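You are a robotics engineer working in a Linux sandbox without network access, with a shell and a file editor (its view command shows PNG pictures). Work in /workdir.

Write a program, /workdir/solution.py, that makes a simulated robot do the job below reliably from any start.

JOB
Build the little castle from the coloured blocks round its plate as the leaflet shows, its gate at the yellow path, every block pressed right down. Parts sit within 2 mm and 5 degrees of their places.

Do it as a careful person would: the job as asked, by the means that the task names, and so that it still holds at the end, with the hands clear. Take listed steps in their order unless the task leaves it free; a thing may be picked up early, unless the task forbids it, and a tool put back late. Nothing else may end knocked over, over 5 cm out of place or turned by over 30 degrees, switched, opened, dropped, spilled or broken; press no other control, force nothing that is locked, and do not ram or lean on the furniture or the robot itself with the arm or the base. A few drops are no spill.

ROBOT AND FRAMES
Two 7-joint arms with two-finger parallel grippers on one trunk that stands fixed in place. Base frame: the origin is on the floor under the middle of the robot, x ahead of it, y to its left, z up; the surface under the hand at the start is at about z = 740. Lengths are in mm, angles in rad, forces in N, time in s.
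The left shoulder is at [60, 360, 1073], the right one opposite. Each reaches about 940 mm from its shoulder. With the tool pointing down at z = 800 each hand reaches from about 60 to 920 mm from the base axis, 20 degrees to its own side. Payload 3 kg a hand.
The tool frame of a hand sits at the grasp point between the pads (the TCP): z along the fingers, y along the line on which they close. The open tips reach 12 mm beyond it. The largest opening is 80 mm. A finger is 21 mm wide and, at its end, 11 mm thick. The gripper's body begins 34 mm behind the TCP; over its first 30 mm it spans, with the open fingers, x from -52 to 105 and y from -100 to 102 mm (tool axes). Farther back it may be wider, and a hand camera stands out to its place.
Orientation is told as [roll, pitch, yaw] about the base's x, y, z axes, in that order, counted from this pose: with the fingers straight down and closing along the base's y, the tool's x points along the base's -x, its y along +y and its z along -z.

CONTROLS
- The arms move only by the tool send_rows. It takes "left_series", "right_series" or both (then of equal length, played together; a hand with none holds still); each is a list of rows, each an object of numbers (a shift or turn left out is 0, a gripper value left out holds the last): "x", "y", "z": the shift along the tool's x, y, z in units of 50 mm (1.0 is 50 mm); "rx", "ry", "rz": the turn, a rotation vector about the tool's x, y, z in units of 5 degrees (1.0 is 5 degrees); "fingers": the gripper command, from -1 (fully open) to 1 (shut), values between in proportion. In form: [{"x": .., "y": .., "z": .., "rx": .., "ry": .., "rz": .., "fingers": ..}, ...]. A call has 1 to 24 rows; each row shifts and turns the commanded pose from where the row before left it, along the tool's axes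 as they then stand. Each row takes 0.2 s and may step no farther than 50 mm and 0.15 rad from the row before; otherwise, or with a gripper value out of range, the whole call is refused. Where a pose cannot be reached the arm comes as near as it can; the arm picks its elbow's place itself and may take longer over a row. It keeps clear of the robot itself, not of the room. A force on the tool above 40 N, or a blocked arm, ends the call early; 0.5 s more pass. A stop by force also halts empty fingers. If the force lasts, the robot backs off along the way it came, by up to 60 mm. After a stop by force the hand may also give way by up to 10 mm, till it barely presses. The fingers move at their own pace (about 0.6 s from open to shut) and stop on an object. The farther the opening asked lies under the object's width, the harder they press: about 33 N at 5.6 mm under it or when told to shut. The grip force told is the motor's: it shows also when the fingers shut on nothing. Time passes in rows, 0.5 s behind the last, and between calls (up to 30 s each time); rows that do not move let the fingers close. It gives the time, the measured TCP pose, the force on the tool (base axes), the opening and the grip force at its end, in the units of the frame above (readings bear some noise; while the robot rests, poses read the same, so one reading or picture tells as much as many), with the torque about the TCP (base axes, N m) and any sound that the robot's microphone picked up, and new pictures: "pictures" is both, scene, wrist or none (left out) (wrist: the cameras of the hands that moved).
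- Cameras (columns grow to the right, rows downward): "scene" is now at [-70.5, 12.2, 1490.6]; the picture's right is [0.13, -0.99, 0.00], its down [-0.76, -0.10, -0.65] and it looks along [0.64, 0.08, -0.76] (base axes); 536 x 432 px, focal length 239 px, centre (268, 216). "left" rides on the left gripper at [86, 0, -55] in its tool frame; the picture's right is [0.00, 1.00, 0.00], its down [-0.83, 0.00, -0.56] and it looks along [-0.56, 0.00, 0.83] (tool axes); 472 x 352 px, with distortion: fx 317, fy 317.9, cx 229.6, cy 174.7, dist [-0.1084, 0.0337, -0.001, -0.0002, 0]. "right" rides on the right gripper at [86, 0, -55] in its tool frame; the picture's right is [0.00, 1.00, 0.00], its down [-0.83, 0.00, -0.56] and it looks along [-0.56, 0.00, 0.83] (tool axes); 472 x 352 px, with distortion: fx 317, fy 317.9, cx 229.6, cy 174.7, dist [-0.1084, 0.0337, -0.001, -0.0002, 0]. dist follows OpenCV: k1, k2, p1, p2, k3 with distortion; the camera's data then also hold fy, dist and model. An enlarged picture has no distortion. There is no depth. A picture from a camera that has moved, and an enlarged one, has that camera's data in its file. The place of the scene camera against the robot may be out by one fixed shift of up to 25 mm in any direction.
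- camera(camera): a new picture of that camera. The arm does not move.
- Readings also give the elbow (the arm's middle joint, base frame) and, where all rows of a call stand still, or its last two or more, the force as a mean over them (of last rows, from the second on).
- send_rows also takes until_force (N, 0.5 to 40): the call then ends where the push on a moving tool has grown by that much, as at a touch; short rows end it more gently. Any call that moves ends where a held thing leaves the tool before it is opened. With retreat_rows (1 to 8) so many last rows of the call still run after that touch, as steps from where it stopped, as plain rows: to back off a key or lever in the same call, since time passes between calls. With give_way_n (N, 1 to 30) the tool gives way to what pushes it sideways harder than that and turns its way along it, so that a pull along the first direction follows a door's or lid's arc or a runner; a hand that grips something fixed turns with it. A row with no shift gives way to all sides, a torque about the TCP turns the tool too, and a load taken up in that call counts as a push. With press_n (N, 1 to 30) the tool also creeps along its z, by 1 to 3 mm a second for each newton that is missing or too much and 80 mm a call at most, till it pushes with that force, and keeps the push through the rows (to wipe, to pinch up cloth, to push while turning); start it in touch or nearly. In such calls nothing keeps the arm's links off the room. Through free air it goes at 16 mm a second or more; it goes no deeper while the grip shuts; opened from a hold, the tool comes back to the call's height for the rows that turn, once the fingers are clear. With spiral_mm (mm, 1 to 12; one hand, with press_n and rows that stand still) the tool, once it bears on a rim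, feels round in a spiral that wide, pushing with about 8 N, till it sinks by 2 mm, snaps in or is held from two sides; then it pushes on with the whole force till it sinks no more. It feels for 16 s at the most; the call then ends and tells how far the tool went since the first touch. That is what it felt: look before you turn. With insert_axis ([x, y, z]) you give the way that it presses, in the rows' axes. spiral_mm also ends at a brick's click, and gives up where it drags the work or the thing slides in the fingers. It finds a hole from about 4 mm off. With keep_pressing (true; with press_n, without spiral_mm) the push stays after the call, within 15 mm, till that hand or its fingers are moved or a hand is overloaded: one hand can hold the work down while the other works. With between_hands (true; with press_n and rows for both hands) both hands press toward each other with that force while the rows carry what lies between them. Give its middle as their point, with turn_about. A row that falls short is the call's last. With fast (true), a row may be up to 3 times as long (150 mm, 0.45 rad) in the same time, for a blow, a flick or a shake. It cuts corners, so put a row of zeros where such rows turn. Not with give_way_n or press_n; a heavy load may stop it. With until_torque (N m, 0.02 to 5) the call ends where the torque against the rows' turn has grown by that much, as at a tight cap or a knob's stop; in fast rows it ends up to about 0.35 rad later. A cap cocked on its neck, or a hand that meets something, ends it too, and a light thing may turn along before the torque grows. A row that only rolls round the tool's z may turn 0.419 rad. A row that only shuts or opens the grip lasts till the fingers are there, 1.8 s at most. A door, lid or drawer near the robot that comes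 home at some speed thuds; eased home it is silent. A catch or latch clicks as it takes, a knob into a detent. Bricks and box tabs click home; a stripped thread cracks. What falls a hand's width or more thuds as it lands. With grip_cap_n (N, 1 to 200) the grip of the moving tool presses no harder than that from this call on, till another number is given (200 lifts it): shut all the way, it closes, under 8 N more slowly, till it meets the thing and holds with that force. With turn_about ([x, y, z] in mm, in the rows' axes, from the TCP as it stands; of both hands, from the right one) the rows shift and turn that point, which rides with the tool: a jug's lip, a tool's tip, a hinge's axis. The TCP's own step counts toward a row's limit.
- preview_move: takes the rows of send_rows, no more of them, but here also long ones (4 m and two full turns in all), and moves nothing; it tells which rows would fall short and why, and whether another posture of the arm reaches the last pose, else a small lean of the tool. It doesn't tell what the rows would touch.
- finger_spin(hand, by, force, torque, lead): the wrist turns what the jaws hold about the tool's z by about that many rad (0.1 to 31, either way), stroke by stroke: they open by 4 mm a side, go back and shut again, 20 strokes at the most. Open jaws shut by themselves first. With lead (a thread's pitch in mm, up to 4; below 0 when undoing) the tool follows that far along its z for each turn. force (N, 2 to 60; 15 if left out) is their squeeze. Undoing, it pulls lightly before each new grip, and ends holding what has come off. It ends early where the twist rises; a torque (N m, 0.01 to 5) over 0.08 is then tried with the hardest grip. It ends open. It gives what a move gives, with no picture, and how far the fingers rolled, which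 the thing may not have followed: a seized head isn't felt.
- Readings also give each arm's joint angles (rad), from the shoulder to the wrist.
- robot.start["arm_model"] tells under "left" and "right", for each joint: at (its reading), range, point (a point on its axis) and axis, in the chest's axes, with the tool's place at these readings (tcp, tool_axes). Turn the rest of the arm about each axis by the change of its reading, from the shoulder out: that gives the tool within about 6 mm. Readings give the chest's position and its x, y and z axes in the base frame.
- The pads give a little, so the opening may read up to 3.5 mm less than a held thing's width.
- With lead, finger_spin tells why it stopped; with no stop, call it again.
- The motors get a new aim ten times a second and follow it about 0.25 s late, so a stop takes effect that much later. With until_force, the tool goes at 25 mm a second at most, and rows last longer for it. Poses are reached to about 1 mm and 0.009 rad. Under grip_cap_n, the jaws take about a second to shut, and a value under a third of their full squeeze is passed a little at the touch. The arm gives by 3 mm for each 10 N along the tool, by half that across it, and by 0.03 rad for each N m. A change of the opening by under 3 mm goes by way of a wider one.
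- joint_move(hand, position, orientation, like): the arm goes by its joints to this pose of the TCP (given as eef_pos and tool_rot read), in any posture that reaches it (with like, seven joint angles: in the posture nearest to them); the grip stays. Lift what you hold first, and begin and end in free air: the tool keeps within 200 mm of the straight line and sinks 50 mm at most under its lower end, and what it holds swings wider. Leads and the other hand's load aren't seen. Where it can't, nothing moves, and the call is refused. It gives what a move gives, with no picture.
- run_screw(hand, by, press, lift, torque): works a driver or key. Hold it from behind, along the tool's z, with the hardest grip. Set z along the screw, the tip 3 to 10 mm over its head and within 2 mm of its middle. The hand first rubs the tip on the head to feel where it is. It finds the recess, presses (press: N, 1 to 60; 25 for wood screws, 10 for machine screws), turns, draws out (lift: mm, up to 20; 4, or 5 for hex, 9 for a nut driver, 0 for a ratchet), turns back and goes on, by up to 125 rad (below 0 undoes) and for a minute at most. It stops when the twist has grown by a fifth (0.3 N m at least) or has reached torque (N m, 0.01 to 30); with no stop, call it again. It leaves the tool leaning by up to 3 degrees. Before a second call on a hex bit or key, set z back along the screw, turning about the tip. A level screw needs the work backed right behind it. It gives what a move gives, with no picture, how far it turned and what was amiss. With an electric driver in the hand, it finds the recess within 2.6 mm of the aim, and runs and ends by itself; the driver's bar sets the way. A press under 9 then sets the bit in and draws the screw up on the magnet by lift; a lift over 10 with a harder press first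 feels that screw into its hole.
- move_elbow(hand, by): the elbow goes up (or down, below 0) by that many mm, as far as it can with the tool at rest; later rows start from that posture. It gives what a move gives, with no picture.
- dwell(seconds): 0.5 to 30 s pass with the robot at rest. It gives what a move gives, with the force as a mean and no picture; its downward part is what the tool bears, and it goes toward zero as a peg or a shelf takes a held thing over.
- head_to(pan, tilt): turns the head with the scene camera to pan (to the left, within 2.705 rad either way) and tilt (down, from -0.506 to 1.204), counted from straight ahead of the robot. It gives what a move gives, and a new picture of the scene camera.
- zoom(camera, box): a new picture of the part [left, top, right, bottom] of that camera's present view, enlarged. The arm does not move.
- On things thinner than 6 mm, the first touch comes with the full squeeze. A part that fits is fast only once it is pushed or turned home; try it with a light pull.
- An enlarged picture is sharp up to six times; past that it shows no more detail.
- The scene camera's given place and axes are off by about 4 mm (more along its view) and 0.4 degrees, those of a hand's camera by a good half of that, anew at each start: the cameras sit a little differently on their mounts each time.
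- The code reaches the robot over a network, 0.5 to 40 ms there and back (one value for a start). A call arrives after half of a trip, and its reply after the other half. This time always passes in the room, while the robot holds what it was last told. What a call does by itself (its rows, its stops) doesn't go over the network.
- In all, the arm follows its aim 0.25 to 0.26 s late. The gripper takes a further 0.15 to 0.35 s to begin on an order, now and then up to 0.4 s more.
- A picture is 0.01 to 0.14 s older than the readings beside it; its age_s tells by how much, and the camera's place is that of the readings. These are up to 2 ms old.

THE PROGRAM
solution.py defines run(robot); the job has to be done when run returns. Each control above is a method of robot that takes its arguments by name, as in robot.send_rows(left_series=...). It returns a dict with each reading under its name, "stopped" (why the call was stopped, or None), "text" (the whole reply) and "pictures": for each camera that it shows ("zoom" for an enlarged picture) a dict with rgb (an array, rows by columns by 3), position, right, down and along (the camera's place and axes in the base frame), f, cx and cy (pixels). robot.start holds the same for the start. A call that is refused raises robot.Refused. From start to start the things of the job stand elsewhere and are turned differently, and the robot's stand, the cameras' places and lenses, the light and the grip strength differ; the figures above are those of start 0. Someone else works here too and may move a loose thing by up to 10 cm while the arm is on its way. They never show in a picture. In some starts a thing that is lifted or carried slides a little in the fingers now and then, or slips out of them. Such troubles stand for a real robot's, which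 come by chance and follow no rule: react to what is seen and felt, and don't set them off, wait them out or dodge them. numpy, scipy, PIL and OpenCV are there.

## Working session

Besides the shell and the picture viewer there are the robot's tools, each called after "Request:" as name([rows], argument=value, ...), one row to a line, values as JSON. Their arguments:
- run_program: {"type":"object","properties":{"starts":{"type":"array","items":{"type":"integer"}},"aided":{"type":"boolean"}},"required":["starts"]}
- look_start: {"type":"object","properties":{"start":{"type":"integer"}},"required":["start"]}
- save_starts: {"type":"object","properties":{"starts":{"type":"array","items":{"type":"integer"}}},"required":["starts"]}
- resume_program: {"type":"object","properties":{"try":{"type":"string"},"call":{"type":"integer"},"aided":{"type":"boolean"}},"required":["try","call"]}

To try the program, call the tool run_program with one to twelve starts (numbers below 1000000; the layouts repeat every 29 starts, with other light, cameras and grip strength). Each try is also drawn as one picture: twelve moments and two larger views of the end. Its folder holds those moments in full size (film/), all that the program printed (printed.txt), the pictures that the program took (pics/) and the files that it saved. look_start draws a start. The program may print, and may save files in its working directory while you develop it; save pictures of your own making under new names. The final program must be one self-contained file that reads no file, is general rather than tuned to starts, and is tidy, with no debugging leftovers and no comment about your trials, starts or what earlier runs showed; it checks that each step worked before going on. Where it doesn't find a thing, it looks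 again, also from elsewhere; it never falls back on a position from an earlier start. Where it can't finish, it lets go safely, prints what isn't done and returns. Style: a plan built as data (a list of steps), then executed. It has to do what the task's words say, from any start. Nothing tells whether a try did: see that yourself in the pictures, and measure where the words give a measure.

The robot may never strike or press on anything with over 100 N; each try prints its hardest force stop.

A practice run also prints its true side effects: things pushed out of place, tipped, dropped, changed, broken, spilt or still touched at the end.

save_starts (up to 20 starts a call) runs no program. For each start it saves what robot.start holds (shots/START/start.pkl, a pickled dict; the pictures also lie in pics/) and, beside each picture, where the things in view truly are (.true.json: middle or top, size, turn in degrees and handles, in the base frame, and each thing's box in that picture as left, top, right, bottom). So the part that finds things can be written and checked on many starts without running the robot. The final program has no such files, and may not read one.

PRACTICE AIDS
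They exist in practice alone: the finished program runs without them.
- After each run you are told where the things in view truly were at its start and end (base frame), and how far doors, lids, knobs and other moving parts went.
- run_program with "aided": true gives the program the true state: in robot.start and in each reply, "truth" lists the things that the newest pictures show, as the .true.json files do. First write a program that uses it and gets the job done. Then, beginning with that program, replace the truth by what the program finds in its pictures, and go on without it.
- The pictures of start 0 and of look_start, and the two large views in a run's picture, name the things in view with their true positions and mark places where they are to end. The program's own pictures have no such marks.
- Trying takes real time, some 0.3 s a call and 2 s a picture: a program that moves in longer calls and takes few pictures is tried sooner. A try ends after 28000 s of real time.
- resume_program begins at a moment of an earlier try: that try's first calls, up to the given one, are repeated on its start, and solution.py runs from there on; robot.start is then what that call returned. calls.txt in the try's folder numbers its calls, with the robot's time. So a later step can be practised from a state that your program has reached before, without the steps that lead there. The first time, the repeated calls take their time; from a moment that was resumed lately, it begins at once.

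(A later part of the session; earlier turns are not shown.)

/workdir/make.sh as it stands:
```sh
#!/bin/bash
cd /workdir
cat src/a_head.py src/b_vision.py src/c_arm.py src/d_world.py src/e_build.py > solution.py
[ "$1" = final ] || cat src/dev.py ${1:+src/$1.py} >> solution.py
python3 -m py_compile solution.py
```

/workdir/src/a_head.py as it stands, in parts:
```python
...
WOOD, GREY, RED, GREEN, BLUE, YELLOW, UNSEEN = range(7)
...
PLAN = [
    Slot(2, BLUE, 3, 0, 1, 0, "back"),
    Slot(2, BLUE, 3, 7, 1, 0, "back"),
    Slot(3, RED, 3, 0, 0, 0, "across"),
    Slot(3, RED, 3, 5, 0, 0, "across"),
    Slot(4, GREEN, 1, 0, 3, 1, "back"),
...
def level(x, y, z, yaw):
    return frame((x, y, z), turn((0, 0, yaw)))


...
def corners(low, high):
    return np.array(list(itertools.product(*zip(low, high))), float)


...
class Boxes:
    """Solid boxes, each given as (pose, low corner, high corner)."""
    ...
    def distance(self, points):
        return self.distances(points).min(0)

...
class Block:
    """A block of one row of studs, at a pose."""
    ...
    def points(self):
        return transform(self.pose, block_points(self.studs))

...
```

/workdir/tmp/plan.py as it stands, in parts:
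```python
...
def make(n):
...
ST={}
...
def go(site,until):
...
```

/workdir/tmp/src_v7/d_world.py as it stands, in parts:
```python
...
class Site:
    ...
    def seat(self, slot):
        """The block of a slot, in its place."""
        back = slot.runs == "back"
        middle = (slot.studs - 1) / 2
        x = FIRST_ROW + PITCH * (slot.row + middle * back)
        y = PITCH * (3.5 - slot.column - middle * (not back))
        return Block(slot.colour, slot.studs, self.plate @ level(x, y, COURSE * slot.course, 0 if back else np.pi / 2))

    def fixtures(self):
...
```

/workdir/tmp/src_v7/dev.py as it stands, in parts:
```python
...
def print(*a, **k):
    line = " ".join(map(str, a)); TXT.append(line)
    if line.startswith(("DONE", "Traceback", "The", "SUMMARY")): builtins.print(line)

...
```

```bash
cd /workdir; cat src/b_vision.py
```

```text
# ---------------------------------------------------------------- pictures

def classify(chroma, clipped):
    """Label pixels by their colour ratios, which light and shade hardly change. Clipped ones lack some red."""
    redness, yellowness = chroma[..., 0], chroma[..., 1]
    labels = np.full(redness.shape, WOOD, np.uint8)
    labels[redness + yellowness < 0.45] = GREY
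    labels[yellowness - 2 * redness > 0.6] = YELLOW
    labels[redness < np.where(labels == YELLOW, -0.1, -0.24)] = GREEN
    labels[clipped & (labels != YELLOW) & (yellowness > 0.17)] = WOOD
    labels[yellowness < np.clip(0.8 * redness - 0.08, -0.1, -0.01)] = BLUE
    labels[redness > np.clip(1.6 * yellowness, 0.45, 0.72)] = RED
    return labels


def sample(image, pixels, interpolation=cv2.INTER_NEAREST, outside=UNSEEN):
    if not pixels.size:
        return np.zeros(pixels.shape[:-1] + image.shape[2:], image.dtype)
    pixels = pixels.astype(np.float32)
    return cv2.remap(image, pixels[..., 0], pixels[..., 1], interpolation, borderValue=outside)


def grown(mask, radius):
    return cv2.distanceTransform((~mask).astype(np.uint8), cv2.DIST_L2, 3) <= radius


class Picture:
    """An undistorted, labelled picture. A hand's picture is placed by the tool and the arm's mount."""

    def __init__(self, data, gains=(1, 1, 1), arm=None):
        self.focal = np.array([data["f"], data.get("fy", data["f"])])
        self.middle = np.array([data["cx"], data["cy"]]) - 0.5
        rgb = data["rgb"]
        if data.get("dist") is not None:
            matrix = np.vstack([np.c_[np.diag(self.focal), self.middle], (0, 0, 1)])
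            rgb = cv2.undistort(rgb, matrix, np.array(data["dist"], float))
        self.clipped = rgb[..., 0] > 249
        self.rgb = rgb * np.array(gains, np.float32)
        self.logs = np.log(cv2.GaussianBlur(self.rgb, (0, 0), 0.7) + 4)
        self.chroma = -np.diff(self.logs, axis=2)
        self.labels = classify(self.chroma, self.clipped)
        if arm is None:
            self.camera = frame(data["position"], np.c_[data["right"], data["down"], data["along"]])
        else:
            self.tool = arm.tool
            self.camera = arm.tool @ arm.mount
            fingers = grown(self.silhouette(finger_shape(arm.gap + 3), arm.tool), 14)
            self.labels[fingers & np.isin(self.labels, BACKGROUND)] = UNSEEN

    def pixels(self, points):
        """Where points given in the camera's frame show."""
        return points[..., :2] / np.maximum(points[..., 2:], 5.0) * self.focal + self.middle

    def project(self, points):
        return self.pixels(transform(inverse(self.camera), points))

    def scale(self, point):
        """Pixels per mm at a point."""
        return self.focal[0] / max(transform(inverse(self.camera), point)[2], 30.0)

    def shows(self, point, margin=0.0):
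        pixel, border = self.project(point), margin * self.scale(point)
        return bool(np.all(pixel > border) and np.all(pixel < np.array(self.labels.shape[::-1]) - border))

    def fill(self, parts):
        mask = np.zeros(self.labels.shape, np.uint8)
        for pixels in parts:
            hull = cv2.convexHull(np.clip(pixels * 16, -3e5, 3e5).round().astype(np.int32))
            cv2.fillConvexPoly(mask, hull, 1, shift=4)
        return mask

    def silhouette(self, shape, pose):
        return self.fill([self.project(transform(pose, part)) for part in shape]) > 0

    def outline(self, shape, relative):
        """Points on the outline of a shape posed in the camera's frame, with their pixels and normals."""
        parts = [self.pixels(transform(relative, part)) for part in shape]
        points, normals = [], []
        for part, pixels in zip(shape, parts):
            first = cv2.convexHull(pixels.astype(np.float32), returnPoints=False)[:, 0]
            second = np.roll(first, -1)
            sides = pixels[second] - pixels[first]
            lengths = np.hypot(*sides.T) + 1e-9
            ends = np.cumsum(lengths)
            marks = np.arange(1.0, ends[-1], max(3.0, ends[-1] / 400))
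            side = np.searchsorted(ends, marks)
            back = ((ends[side] - marks) / lengths[side])[:, None]
            points.append(part[first[side]] * back + part[second[side]] * (1 - back))
            normals.append(sides[side, ::-1] * (1, -1) / lengths[side, None])
        points, normals = np.vstack(points), np.vstack(normals)
        pixels = self.pixels(transform(relative, points))
        free = sample(self.fill(parts), (pixels + 2.5 * normals)[None])[0] == 0
        return points[free], pixels[free], normals[free]

    def edges(self, pixels, normals, inside, outside, reach, rim):
        """How far along each normal the nearest change from inside to outside lies; nan for none.

        The labels may end up to rim short of it, where glare or grazing light bleach a block.
        With no labels given for outside, any clear step in colour counts.
        """
        def profile(image, offsets, interpolation=cv2.INTER_LINEAR):
            return sample(image, pixels[:, None] + normals[:, None] * offsets[..., None], interpolation)

        def jumps_in(image, offsets):
            values = profile(image, offsets)
            return np.linalg.norm(values[:, 6:] - values[:, :-6], axis=2)

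        steps = np.arange(-reach - rim - 3, reach + 3.1, 0.5)
        labels = profile(self.labels, steps, cv2.INTER_NEAREST)
        within = np.isin(labels, inside)
        windows = np.lib.stride_tricks.sliding_window_view
        if outside is None:
            jumps = windows(jumps_in(self.logs, steps), 6, 1)
            changes = (jumps.argmax(2) == 2) & (jumps[..., 2] > 0.2) & within[:, :-11] & (labels[:, 11:] != UNSEEN)
        else:
            beyond = np.isin(labels, outside)
            changes = windows(within, 12, 1)[..., :6].all(2) & ~within[:, 6:-5] & windows(beyond, 12, 1)[..., 9:].all(2)
        places = steps[5:-6] + 0.25
        offsets = places[np.where(changes, np.abs(places), np.inf).argmin(1)]
        if rim:
            steps = np.arange(-3, rim + 2, 0.5)
            jumps = jumps_in(self.chroma, offsets[:, None] + steps)
            clear = jumps >= np.maximum(0.45 * jumps.max(1, keepdims=True), 0.1)
            clear[:, 1:] &= jumps[:, 1:] >= jumps[:, :-1]
            offsets = offsets + np.where(clear, steps[3:-3], 0).max(1)
        for _ in range(2):
            colours = profile(self.rgb, offsets[:, None] + np.arange(-2.5, 2.6, 0.5))
            colours = colours - colours[:, -1:]
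            contrast = (colours[:, 0] ** 2).sum(1)
            share = np.clip((colours * colours[:, :1]).sum(2) / (contrast[:, None] + 1), 0, 1)
            offsets = offsets + share.sum(1) / 2 - 2.75
        return np.where(changes.any(1) & (contrast > 100) & (np.abs(offsets) < reach + 1), offsets, np.nan)


# A shape seen in a picture: relative(values) is its pose in the camera's frame, inside and outside are
# the labels at its outline, and screen holds what may hide it. A block's colour ends somewhere between
# two outlines: leeway is 1 for the inner one and -1 for the outer one.
Sight = namedtuple("Sight", "picture shape relative inside outside leeway screen", defaults=(0, None))


def find_outline(sight, values, reach):
    """The outline points of a sight that meet an edge within reach (mm), their normals and those edges."""
    picture, relative = sight.picture, sight.relative(values)
    points, pixels, normals = picture.outline(sight.shape, relative)
    if len(points) and sight.screen is not None:
        shown = ~sight.screen.hide(transform(picture.camera @ relative, points), picture.camera[:3, 3])
        points, pixels, normals = points[shown], pixels[shown], normals[shown]
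    if not len(points):
        return points, normals, pixels, 1.0
    scale = picture.focal[0] / max(relative[2, 3], 30.0)
    span = max(3.0, reach * scale)
    rim = abs(sight.leeway) * BLEACHED_RIM * scale
    offsets = picture.edges(pixels, normals, sight.inside, sight.outside, span, rim)
    met = offsets * sight.leeway < 1 + scale
    return points[met], normals[met], pixels[met] + normals[met] * offsets[met, None], span


def fit(start, spreads, sights, reaches):
    """Adjust the values until the outlines lie on the pictures' edges.

    Gives the values and the number of outline points that agree with them.
    """
    start = np.array(start, float)
    values, stiffness, agreeing = start.copy(), 1 / np.array(spreads, float) ** 2, 0
    for reach in reaches:
        outlines = [find_outline(sight, values, reach) for sight in sights]

        def misfit(trial):
            return np.concatenate([np.zeros(0)] + [
                ((sight.picture.pixels(transform(sight.relative(trial), points)) - edges) * normals).sum(1)
                for sight, (points, normals, edges, _) in zip(sights, outlines)])

        errors = misfit(values)
        if len(errors) < 10:
            return values, 0
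        tolerance = np.concatenate([np.full(len(points), span / 4) for points, _, _, span in outlines])
        slopes = np.stack([(misfit(values + 1e-4 * axis) - errors) / 1e-4 for axis in np.eye(len(values))], 1)
        step = np.zeros(len(values))
        for _ in range(8):
            weights = 1 / (1 + ((errors + slopes @ step) / tolerance) ** 2)
            step = -np.linalg.solve(slopes.T @ (slopes * weights[:, None]) + np.diag(stiffness),
                                    slopes.T @ (weights * errors) + stiffness * (values - start))
        values = values + step
        agreeing = int((np.abs(errors + slopes @ step) < 2 * tolerance).sum())
    return values, agreeing


def fit_block(block, pose_of, spreads, pictures, reaches, others=()):
    """The block in that pose_of(values) which suits the pictures best, and how many outline points agree."""
    outside = [label for label in (*BACKGROUND, *COLOURS) if label != block.colour]
    screen = Boxes(boxes_of(others)) if others else None
    sights = [Sight(picture, shape, lambda values, view=inverse(picture.camera): view @ pose_of(values),
                    [block.colour], outside, leeway, screen)
              for picture in pictures for shape, leeway in ((block.shape, -1), (block.crown(), 1))]
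    values, agreeing = fit(np.zeros(len(spreads)), spreads, sights, reaches)
    return block.at(pose_of(values)), agreeing


def fit_held(load, picture):
    """How a held block (posed in the tool's frame) sits between the pads, where it can only sink and swing.

    None if it isn't there.
    """
    middle, downhill = load.centre(), unit(picture.tool[2, :3] * (-1, 0, -1))

    def pose_of(values):
        shift = np.r_[values[:2], 0] + values[2] * downhill
        return frame(middle + shift, turn((0, values[3], 0))) @ frame(-middle) @ load.pose

    view = inverse(picture.camera) @ picture.tool
    sight = Sight(picture, load.shape, lambda values: view @ pose_of(values), [load.colour, WOOD], None)
    best = (70, load.pose)  # with less of an outline than this, it is taken to sit as before
    for sink, swing in itertools.product(range(-10, 30, 5), (0, -0.15, 0.15, -0.3, 0.3, -0.5, 0.5)):
        values, agreeing = fit((0, 0, sink, swing), (0.15, 0.3, 1, 0.01), [sight], (3, 2, 1, 1))
        _, pixels, normals = picture.outline(load.shape, sight.relative(values))
        within, beyond = sample(picture.labels, np.array([pixels - 4 * normals, pixels + 4 * normals])) == load.colour
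        merit = (agreeing + (within & ~beyond).sum()) * (1.25 if sink == swing == 0 else 1)
        best = max(best, (merit, pose_of(values * (1, 0, 1, 1))), key=lambda pair: pair[0])
    return load.at(best[1]) if match(load.at(picture.tool @ best[1]), [picture]).fill > 0.9 else None


def sliding(pose, pivot):
    """Poses reached by shifting along x and y and turning about the upright through pivot."""
    return lambda values: level(*(pivot + (values[0], values[1], 0)), values[2]) @ frame(-pivot) @ pose


Match = namedtuple("Match", "seen fill spill gain")


def match(block, pictures, others=()):
    """How well a block explains the pictures.

    seen: the area of its colour in its silhouettes; fill: the share of that against plain background
    on its crown; spill: the share of its surroundings with its colour that no other block accounts for.
    """
    own = pale = empty = spilt = around = 0.0
    for picture in pictures:
        scale = picture.scale(block.centre())
        inside = picture.silhouette(block.shape, block.pose)
        coloured = picture.labels == block.colour
        lacking = picture.silhouette(block.crown(), block.pose) & (picture.labels <= GREY)
        pale += lacking.sum() / scale ** 2
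        empty += (lacking & ~grown(coloured, 1 + BLEACHED_RIM * scale)).sum() / scale ** 2
        for other in others:
            if other.colour == block.colour and np.linalg.norm(other.centre() - block.centre()) < 250:
                coloured &= ~grown(picture.silhouette(other.shape, other.pose), 1 + scale)
        ring = grown(inside, 1 + 6 * scale) & ~grown(inside, 1 + 1.5 * scale)
        own += (inside & coloured).sum() / scale ** 2
        spilt += (ring & coloured).sum() / scale ** 2
        around += ring.sum() / scale ** 2
    return Match(own, own / (own + empty + 1), spilt / (around + 1), own - pale - empty)


class Map:
    """A grid of cells on a level plane."""

    def __init__(self, low, high, cell):
        self.low, self.cell = np.array(low, float), cell
        self.x, self.y = np.meshgrid(np.arange(low[0], high[0], cell), np.arange(low[1], high[1], cell), indexing="ij")

    def points(self, z):
        return np.stack([self.x, self.y, np.full(self.x.shape, z)], -1)

    def labels(self, picture, z):
        return sample(picture.labels, picture.project(self.points(z)))

    def search(self, layers, patterns, radius, yaws, window=np.s_[:, :]):
        """The (x, y, yaw) at which the patterns, functions of local x and y, suit their layers best."""
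        ticks = np.arange(-(radius // self.cell), radius // self.cell + 1) * self.cell
        x, y = np.meshgrid(ticks, ticks, indexing="ij")
        best = (-np.inf,)
        for yaw in yaws:
            local = np.cos(yaw) * x + np.sin(yaw) * y, np.cos(yaw) * y - np.sin(yaw) * x
            score = sum(cv2.filter2D(layer[window].astype(np.float32), -1, pattern(*local).astype(np.float32),
                                     borderType=cv2.BORDER_CONSTANT) for layer, pattern in zip(layers, patterns))
            cell = np.unravel_index(score.argmax(), score.shape)
            best = max(best, (score[cell], self.x[window][cell], self.y[window][cell], yaw))
        return best[1:]


def white_balance(data, low, high, usual):
    """The gains that give its usual chroma to the colour that prevails on a part of the table."""
    picture = Picture(data)
    pixels = picture.project(Map(low, high, 4.0).points(TABLE_Z))
    usable = sample(np.uint8(~picture.clipped), pixels, outside=0) > 0
    chroma = sample(picture.chroma, pixels)[usable]
    prevailing = np.median(chroma, 0)
    for _ in range(4):
        distances = np.linalg.norm(chroma - prevailing, axis=1)
        prevailing = np.median(chroma[distances < distances.min() + 0.12], 0)
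    redness, yellowness = prevailing - usual
    return np.exp([-redness, 0, yellowness])


def rectangle(x, y, low, high, half_y):
    return (x >= low) & (x <= high) & (np.abs(y) <= half_y)


def spot_plate(picture, low, high):
    """Roughly where the grey plate with its yellow path lies."""
    grid = Map(low, high, 4.0)
    labels = grid.labels(picture, TABLE_Z + PLATE_THICK)
    half_x, half_y = PLATE_HALF

    def plate(x, y):
        return 2.0 * rectangle(x, y, -half_x, half_x, half_y) - rectangle(x, y, -half_x - 30, half_x + 30, half_y + 30)

    def path(x, y):
        return 4.0 * rectangle(x, y, -half_x, PATH_DEPTH - half_x, PATH_HALF)

    grey = (labels == GREY) - 1.0 * (labels == WOOD)
    x, y, yaw = grid.search([grey, (labels == YELLOW) - 0.5 * (labels == GREY)], [plate, path], 220,
                            np.radians(np.arange(-180, 180, 4)))
    pose = level(x, y, TABLE_Z + PLATE_THICK, yaw)
    for shape, colours in ((PLATE_SHAPE, [GREY]), (PATH_SHAPE, PATH_GUISES)):
        shown = picture.labels[picture.silhouette(shape, pose)]
        if np.isin(shown, colours).sum() <= 0.3 * len(shown):
            return None
    return pose


def calibrate(albums, plate):
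    """The plate's pose and the cameras' mounts that together explain each hand's pictures of the plate."""
    def plate_of(values):
        return level(*(plate[:3, 3] + values[:3]), heading(plate) + values[3])

    def mount_of(values, hand):
        shift, angles = values[4:].reshape(-1, 2, 3)[hand]
        return NOMINAL_MOUNT @ frame(shift, turn(angles))

    sights = []
    for hand, album in enumerate(albums):
        for picture in album:
            def relative(values, tool=picture.tool, hand=hand):
                return inverse(tool @ mount_of(values, hand)) @ plate_of(values)
            sights += [Sight(picture, PLATE_SHAPE, relative, [GREY], [WOOD]),
                       Sight(picture, PATH_SHAPE, relative, PATH_GUISES, [GREY])]
    spreads = [10, 10, 0.1, 0.1] + ([1] * 3 + [0.003] * 3) * len(albums)
    values, agreeing = fit(np.zeros(len(spreads)), spreads, sights, (14, 9, 5, 3, 2, 2))
    if agreeing < 60 * len(sights) or min(map(len, albums)) < 2:
        raise Mishap("the plate's outline is not clear in the hands' pictures")
    return plate_of(values), [mount_of(values, hand) for hand in range(len(albums))]


def find_leaflet(pictures, plate):
    """The pose of the leaflet, from its pale lower edge behind the plate."""
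    grid = Map(plate[:2, 3] + (PLATE_HALF[0], -600), plate[:2, 3] + (650, 600), 4.0)
    views = [grid.labels(picture, TABLE_Z + 2) for picture in pictures]
    pale, wood = (sum(1.0 * (labels == label) for labels in views) for label in BACKGROUND[::-1])
    layer = (pale - 2 * wood) / (pale + 2 * wood + 0.5)

    def edge(x, y):
        return 2.0 * rectangle(x, y, 0, 30, LEAFLET_HALF) - rectangle(x, y, -30, 30, LEAFLET_HALF + 30)

    x, y, yaw = grid.search([layer], [edge], 250, heading(plate) + np.radians(np.arange(-40, 41, 2)))
    pose = level(x, y, TABLE_Z + 2, yaw)
    pose_of = sliding(pose, pose[:3, 3])
    sights = [Sight(picture, LEAFLET_SHAPE, lambda values, view=inverse(picture.camera): view @ pose_of(values),
                    [GREY], [WOOD]) for picture in pictures if picture.shows(pose[:3, 3], -100)]
    values, agreeing = fit(np.zeros(3), (10, 10, 0.1), sights, (10, 6, 3))
    return pose_of(values) if agreeing > 60 else None


def find_table(pictures, grid, things):
    """The outline of as much of the table's top as the pictures show: the wood that the things stand on."""
    points = grid.points(TABLE_Z)
    near = things.distance(points.reshape(-1, 3)).reshape(grid.x.shape) < 25
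    wood = np.array([grid.labels(picture, TABLE_Z) == WOOD for picture in pictures])
    redness = np.array([sample(picture.chroma, picture.project(points))[..., 0] for picture in pictures])
    alike = wood & (np.abs(redness - np.median(redness[wood & near])) < 0.14)
    parts = ndimage.label(ndimage.binary_opening(2 * alike.sum(0) > wood.sum(0), np.ones((7, 7))))[0]
    return cv2.convexHull(points[near | np.isin(parts, parts[near & (parts > 0)])][:, :2].astype(np.float32))


def resting(studs):
    """The ways in which a block can rest on the table: upright, on either end, on either side, upside down."""
    middle, quarter = frame((0, 0, -COURSE / 2)), np.pi / 2
    return [frame((0, 0, TABLE_Z))] + [
        frame((0, 0, TABLE_Z + height), turn(way * quarter * np.array(axis))) @ middle
        for height, axis in ((half_length(studs), (0, 1, 0)), (WIDTH / 2, (1, 0, 0))) for way in (1, -1)
    ] + [frame((0, 0, TABLE_Z + HEIGHT), turn((np.pi, 0, 0)))]


def best_views(pictures, point):
    def slant(picture):
        ray = point - picture.camera[:3, 3]
        return np.linalg.norm(ray) ** 2 / -ray[2]
    return sorted((picture for picture in pictures if picture.shows(point)), key=slant)[:4]


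def settle(block, pictures, reaches, others):
    """The block, slid on the table to where its outline suits the pictures."""
    return fit_block(block, sliding(block.pose, block.centre()), (8, 8, 0.3), pictures, reaches, others)[0]


def identify(grid, patch, window, colour, pictures, others):
    """The upright block that best explains a patch of footprint, if any does."""
    views = best_views(pictures, grid.points(TABLE_Z + 25)[patch].mean(0))
    trials = []
    for studs in sorted({slot.studs for slot in PLAN if slot.colour == colour}):
        def footprint(x, y, half=half_length(studs)):
            return rectangle(x, y, -half, half, WIDTH / 2)

        x, y, yaw = grid.search([2.0 * patch - 1], [footprint], 72, np.radians(np.arange(0, 180, 7.5)), window)
        for offset in np.radians((0, 30, 60) if studs == 1 else (0,)):
            block = settle(Block(colour, studs, level(x, y, TABLE_Z, yaw + offset)), views, (8, 6, 4, 3, 2), others)
            trials.append((match(block, views, others), block))
    agreement, block = max(trials, key=lambda trial: trial[0].gain)
    return block if agreement.fill > 0.8 and agreement.spill < 0.5 and agreement.seen > 600 else None


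def find_blocks(pictures, grid, fixed, built):
    """The blocks that stand on the table, found where all views agree that a column is filled with one colour."""
    votes = np.zeros((UNSEEN + 1, *grid.x.shape))
    for picture in pictures:
        castle = np.zeros(picture.labels.shape, bool)
        for block in built:
            castle |= picture.silhouette(block.shape, block.pose)
        bleached = grown(np.isin(picture.labels, list(COLOURS)), 3) & (picture.labels <= GREY)
        labels = np.where(grown(castle, 2) | bleached, UNSEEN, picture.labels).astype(np.uint8)
        for height in (30, 34, 38):
            shown = sample(labels, picture.project(grid.points(TABLE_Z + height)))
            votes += shown == np.arange(UNSEEN + 1)[:, None, None]
    free = fixed.distance(grid.points(TABLE_Z + 5).reshape(-1, 3)).reshape(grid.x.shape) > 0
    leading = votes[RED:UNSEEN].argmax(0) + RED
    blocks = []
    for colour in COLOURS:
        filled = free & (leading == colour) & (votes[colour] >= 2) & (votes[colour] > 3 * (votes[WOOD] + votes[GREY]))
        while True:
            filled = cv2.morphologyEx(filled.astype(np.uint8), cv2.MORPH_OPEN, np.ones((3, 3), np.uint8))
            count, parts, stats, _ = cv2.connectedComponentsWithStats(filled, connectivity=4)
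            if count < 2 or stats[1:, cv2.CC_STAT_AREA].max() * grid.cell ** 2 < 350:
                break
            largest = 1 + stats[1:, cv2.CC_STAT_AREA].argmax()
            left, top, width, height = stats[largest, :4]
            window = np.s_[max(top - 25, 0):top + height + 25, max(left - 25, 0):left + width + 25]
            patch = parts == largest
            block = identify(grid, patch, window, colour, pictures, blocks + built)
            if block is not None:
                covered = Boxes(block.boxes()).distance(grid.points(TABLE_Z + 27)[patch]) < 7
                if covered.any():
                    blocks.append(block)
                    patch[patch] = covered
            filled[patch] = 0
    return blocks


def unexplained(picture, known, margin=3):
    """A picture's labels without what the known things, each a (shape, pose, colours), account for."""
    hidden = grown(np.isin(picture.labels, list(COLOURS)), 2) & (picture.labels <= GREY)
    for shape, pose, colours in known:
        hidden |= grown(picture.silhouette(shape, pose), margin) & np.isin(picture.labels, [*colours, *BACKGROUND])
    return np.where(hidden, UNSEEN, picture.labels).astype(np.uint8)


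def evidence(grid, heights, colour, pictures, known):
    """For each cell at each height, the votes for an unknown thing of that colour, less those against it."""
    worth = np.zeros(UNSEEN + 1, np.float32)
    worth[colour], worth[list(BACKGROUND)] = 1, -2
    votes = np.zeros((*grid.x.shape, len(heights)), np.float32)
    for picture in pictures:
        image = worth[unexplained(picture, known)]
        for layer, height in enumerate(heights):
            votes[..., layer] += sample(image, picture.project(grid.points(height)), outside=0)
    return votes


def spot_stray(grid, colour, pictures, known):
    """Roughly where an unknown thing of this colour lies, at whatever height; None if nowhere."""
    heights = np.arange(TABLE_Z + 4, TABLE_Z + 260, grid.cell)
    votes = evidence(grid, heights, colour, pictures, known)
    votes = ndimage.uniform_filter(votes, int(12 // grid.cell) * 2 + 1, mode="constant", cval=-1)
    best = np.unravel_index(votes.argmax(), votes.shape)
    if votes[best] < 0.8:
        return None
    parts = ndimage.label(votes > 0.6 * votes[best])[0]
    cells = np.argwhere(parts == parts[best]).mean(0)
    return np.r_[grid.low, heights[0]] + grid.cell * cells


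def rough_poses(studs, point, colour, pictures, known, fixed):
    """Poses, all different, in which a block lies best within what the pictures show near a point."""
    grid = Map(point[:2] - 130, point[:2] + 130, 4.0)
    heights = point[2] + np.arange(-130, 130, grid.cell)
    votes = evidence(grid, heights, colour, pictures, known)
    for layer, height in enumerate(heights):
        votes[..., layer][fixed.distance(grid.points(height).reshape(-1, 3)).reshape(grid.x.shape) < 0] = -len(pictures)
    votes = ndimage.uniform_filter(votes, 2)
    half = half_length(studs) - 3
    body = np.vstack([surface((-half, -13, 3), (half, 13, COURSE - 3), 13)]
                     + [surface((x - 6, -6, HEIGHT - 6), (x + 6, 6, HEIGHT - 6), 12) for x in stud_places(studs)])
    body = body - (0, 0, HEIGHT / 2)
    rotations = Rotation.random(4000, random_state=0).as_matrix()
    cells = np.round(body @ rotations.transpose(0, 2, 1) / grid.cell + 32.5).astype(int)
    shifts = np.array(list(itertools.product(range(-6, 7, 2), repeat=3)))
    strides = np.array([votes.shape[1] * votes.shape[2], votes.shape[2], 1])
    indices = cells @ strides
    scores = np.array([votes.ravel()[indices + shift].mean(1) for shift in shifts @ strides])
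    chosen = []
    for index in np.argsort(-scores.max(0)):
        if all(np.abs(np.diag(rotations[index].T @ other[:3, :3])).min() < 0.93 for other in chosen):
            chosen.append(frame(point + grid.cell * shifts[scores[:, index].argmax()], rotations[index]))
            if len(chosen) == 6:
                break
    return [pose @ spin((flip, 0, 0)) @ frame((0, 0, -HEIGHT / 2)) for pose in chosen for flip in (0, np.pi)]


def floating(pose, pivot):
    """Poses reached by any shift and any turn about pivot."""
    return lambda values: frame(pivot + values[:3], turn(values[3:])) @ frame(-pivot) @ pose


def fit_stray(colour, sizes, point, pictures, known, fixed, others):
    """The block, lying anyhow, that best explains the pictures of a point; None if none does."""
    screen = Boxes(boxes_of(others)) if others else None
    outside = [label for label in (*BACKGROUND, *COLOURS) if label != colour]
    maps = [unexplained(picture, known) for picture in pictures]

    def refined(block, reaches):
        pose_of = floating(block.pose, block.centre())
        sights = [Sight(picture, block.shape, lambda values, view=inverse(picture.camera): view @ pose_of(values),
                        [colour], outside, 0, screen) for picture in pictures]
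        return block.at(pose_of(fit(np.zeros(6), (5, 5, 5, 0.15, 0.15, 0.15), sights, reaches)[0]))

    def gain(block):
        total = 0.0
        for picture, labels in zip(pictures, maps):
            inside = labels[picture.silhouette(block.shape, block.pose)]
            total += ((inside == colour).sum() - (inside <= GREY).sum()) / picture.scale(point) ** 2
        return total

    trials = [refined(Block(colour, studs, pose), (9, 7, 5, 3))
              for studs in sizes for pose in rough_poses(studs, point, colour, pictures, known, fixed)]
    block = max((refined(block, (4, 3, 2, 2)) for block in sorted(trials, key=gain)[-4:]), key=gain)
    for rest in resting(block.studs):
        if rest[2, :3] @ block.pose[2, :3] > 0.99 and abs(block.at(rest).centre()[2] - block.centre()[2]) < 3.5:
            pose = level(0, 0, 0, heading(block.pose @ inverse(rest))) @ rest
            block = block.at(frame((block.centre() - block.at(pose).centre()) * (1, 1, 0)) @ pose)
            block = settle(block, pictures, (3, 2), others)
    agreement = match(block, pictures, others)
    block.examined = True
    return block if agreement.fill > 0.8 and agreement.seen > 600 else None
```

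```bash
cd /workdir; cp -r src tmp/src_v8; cat tmp/plan.py; grep -n "drag\|DRAG" -l runs/*/dev.txt | head -20
```

```text
from off import *
import sys, json
ORDER=[(BLUE,3),(BLUE,3),(RED,3),(RED,3),(YELLOW,2),(YELLOW,2),(GREEN,1),(GREEN,1),(GREEN,2),(GREEN,2),(RED,4),(BLUE,2),(BLUE,2),(YELLOW,1),(YELLOW,1),(YELLOW,2),(RED,1)]
class Rb:
    Refused=KeyError
    def __init__(s,n): s.start=pickle.load(open(f'/workdir/shots/{n}/start.pkl','rb'))
    def preview_move(s,**k): return {'text':''}
def make(n):
    r=Rb(n); site=Site(r)
    th=json.load(open(f'/workdir/shots/{n}/pics/000_scene.true.json'))['things']
    site.loose=[Block(c,k,level(*t['centre'][:2],740,np.radians(t['yaw']))) for (c,k),t in zip(ORDER,th)]
    p=spot_plate(Picture(r.start['pictures']['scene']),(200,-700),(950,700))
    if p is None: return None
    x=round((p[0,3]-488.3)/50)*50+488.3; y=round((p[1,3]+10)/50)*50-10
    x=min(x,588.3); site.plate=level(x,y,749,0); site.leaflet=level(x+312,y,742,0); site.rough=p
    site.table=cv2.convexHull(corners((x-133,y-680),(x+476,y+514)).astype(np.float32))
    for a in site.arms: a.aim=a.tool=a.rest
    site.park=lambda arms:[setattr(a,'aim',a.rest) for a in arms]
    return site
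def mingap(site,m):
    ob=site.obstacles(m.arm); pose=m.block.pose@m.grasp
    return np.min([ob.gaps(m.arm.spheres(backed(pose,h),m.opening)) for h in (0,15,40)])
for nm in ('relay','seating_move','blockers','way_out'): setattr(S,nm,raw(nm))
ST={}
def where(site,b): return f"{COLOURS[b.colour][0]}{b.studs}{'' if b.standing() else '~'+str(b.pose[2,:3].round().astype(int))}@{transform(inverse(site.plate),b.centre())[:2].round().astype(int)}"
def _pick(site,m):
    ST['gaps'].append(mingap(site,m)); site.loose.remove(m.block); m.arm.aim=lifted(m.goal@m.grasp,75); ST['m']=m
def _put(site,arm,goal):
    m=ST['m']; site.loose.append(m.block.at(goal))
    ST['out'].append(f"{len(site.built)}:{arm.name[0]} {where(site,m.block)}>{where(site,site.loose[-1])} {np.degrees(lean_of(m.block.pose@m.grasp)):.0f}/{np.degrees(lean_of(goal@m.grasp)):.0f} {time.time()-ST['t']:.0f}s")
def _drag(site,shift,arm,tool):
    b=min(site.loose,key=lambda b:np.linalg.norm(b.centre()[:2]-tool[:2,3])); w=where(site,b); b.pose=frame(shift)@b.pose
    if b.pose[2,2]<2 and b.points()[:,2].min()>742 and Boxes(site.fixtures()[1:2]).distance(b.centre()[None]*(1,1,0)+(0,0,745))[0]>0: b.pose[2,3]-=b.points()[:,2].min()-740
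    ST['out'].append(f"DRAG {w}>{where(site,b)} lean {lean_of(tool):.2f} {time.time()-ST['t']:.0f}s")
S.pick=_pick; S.put_down=_put; S.drag=_drag; S.press_on=lambda *a:None; S.let_go=lambda *a:None
def go(site,until):
    while len(site.built)<until:
        n=len(site.built)
        for k in range(15):
            ST['t']=time.time()
            try: S.advance(site,site.seat(PLAN[n]))
            except Mishap as e:
                ST['out'].append(f'FAIL {describe(PLAN[n])} {e}'); return False
            if len(site.built)>n: break
        else:
            ST['out'].append('FAIL loop'); return False
    return True
if __name__=='__main__':
  for n in map(int,sys.argv[1].split(',')):
    site=make(n)
    if site is None: print(n,'no plate'); continue
    ST.update(out=[],gaps=[]); t0=time.time()
    go(site,16)
    print(n,site.plate[:2,3],f'{time.time()-t0:.0f}s gaps',np.sort(ST['gaps'])[:4].round(1),' | '.join(ST['out']),flush=True)
runs/020_start58/dev.txt
runs/020_start61/dev.txt
runs/020_start66/dev.txt
runs/020_start68/dev.txt
runs/020_start69/dev.txt
runs/020_start76/dev.txt
runs/021_start93/dev.txt
runs/030_start336/dev.txt
runs/033_start615/dev.txt
runs/033_start617/dev.txt
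runs/033_start621/dev.txt
runs/033_start626/dev.txt
runs/041_start591/dev.txt
```

```bash
cd /workdir; cat tmp/off.py | head -30; cat > tmp/far.py <<'E'
import sys
from plan import *
site=make(11); site.plate=level(588.3,-60,749,0); site.leaflet=level(912.2,-24.25,742,np.radians(-3.8))
site.table=cv2.convexHull(corners((455,-740),(1060,454)).astype(np.float32))
rng=np.random.default_rng(1)
cases=[(962.8,242,np.radians(52.6))]
for i in range(int(sys.argv[1])):
    a=rng.uniform(-1.3,1.3); r=rng.uniform(15,80)
    cases.append((913+r*np.cos(a),257+r*np.sin(a),rng.uniform(0,np.pi)))
ok=0
for x,y,yaw in cases:
    site.built=[site.seat(s) for s in PLAN[:14]]
    site.loose=[Block(YELLOW,2,level(x,y,740,yaw))]
    for a in site.arms: a.aim=a.rest
    if Boxes(site.fixtures()[1:]).distance(site.loose[0].points()).min()<2: continue
    ST.update(out=[],gaps=[]); r=go(site,15); ok+=r
    print(round(x),round(y),round(np.degrees(yaw)),'R=%.0f'%np.hypot(x-60,y-360),r,' | '.join(ST['out']),flush=True)
print(ok)
E
./make.sh; cd tmp; timeout 550 python3 far.py 24
```

```text
"""offline helpers: load a run's log"""
import sys, pickle, glob, time; sys.path.insert(0,'/workdir')
import solution as S
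from solution import *
from PIL import Image
class FakeArm: pass
def load(run):
    d=glob.glob(f'/workdir/runs/{run}' if isinstance(run,str) else f'/workdir/runs/{run:03d}_*')[0]
    log=pickle.load(open(d+'/log.pkl','rb'))
    files={}
    for f in sorted(glob.glob(d+'/pics/*.png'),key=lambda f:int(f.split('/')[-1].split('_')[0])): files.setdefault(f.split('_')[-1][:-4],[]).append(f)
    for name,kw,r in log:
        if isinstance(r,str): continue
        for k,v in r['pictures'].items():
            v['file']=files[k].pop(0); v['rgb']=np.array(Image.open(v['file']).convert('RGB'))
    gains={k:white_balance(v) for k,v in log[0][2]['pictures'].items()}
    for name,kw,r in log:
        if not isinstance(r,str):
            for k,v in r['pictures'].items(): v['gains']=gains[k]
    return log
def shots(log, mounts=None):
    """[(n, name, data, tool, gap, truth)]"""
    out=[]; last=log[0][2]
    for n,(name,kw,r) in enumerate(log):
        if isinstance(r,str): continue
        if 'left_eef_pos' in r and name!='preview_move': last=r
        if name=='camera' and kw['camera']!='scene':
            h=kw['camera']
            out.append((n,h,r['pictures'][h],frame(last[h+'_eef_pos'],pointing_down(*last[h+'_tool_rot'])),last[h+'_finger_gap'],r.get('truth')))
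    return out
963 242 53 R=910 False FAIL yellow 2-stud block the hands can't get at the block
990 259 26 R=935 False FAIL yellow 2-stud block the hands can't get at the block
927 289 76 R=870 True 14:l y2@[339 349]>y2@[207 340] 30/30 3s
940 288 99 R=883 True 14:l y2@[352 348]>y2@[207 340] 38/38 2s
973 229 55 R=922 False FAIL yellow 2-stud block the hands can't get at the block
937 254 73 R=883 True 14:l y2@[348 314]>y2@[207 340] 38/38 2s
936 235 135 R=885 False FAIL yellow 2-stud block the hands can't get at the block
952 232 177 R=901 True 14:l y2@[364 292]>y2@[207 340] 38/38 2s
935 315 97 R=877 True 14:l y2@[347 375]>y2@[207 360] 30/30 4s
934 243 175 R=882 True 14:l y2@[346 303]>y2@[207 340] 30/30 3s
936 258 112 R=881 True 14:l y2@[347 318]>y2@[207 340] 45/45 2s
954 293 165 R=897 True 14:l y2@[366 353]>y2@[207 360] 38/38 1s
944 265 151 R=889 True 14:l y2@[356 325]>y2@[207 340] 38/38 1s
961 258 136 R=907 False FAIL yellow 2-stud block the hands can't get at the block
933 276 144 R=877 True 14:l y2@[345 336]>y2@[207 340] 38/38 1s
927 242 154 R=875 True 14:l y2@[339 302]>y2@[207 340] 30/30 2s
955 315 85 R=897 False FAIL yellow 2-stud block the hands can't get at the block
926 248 116 R=873 True 14:l y2@[338 308]>y2@[207 340] 45/45 2s
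971 295 51 R=914 False FAIL yellow 2-stud block the hands can't get at the block
922 280 87 R=866 True 14:l y2@[334 340]>y2@[207 340] 30/30 5s
13
```

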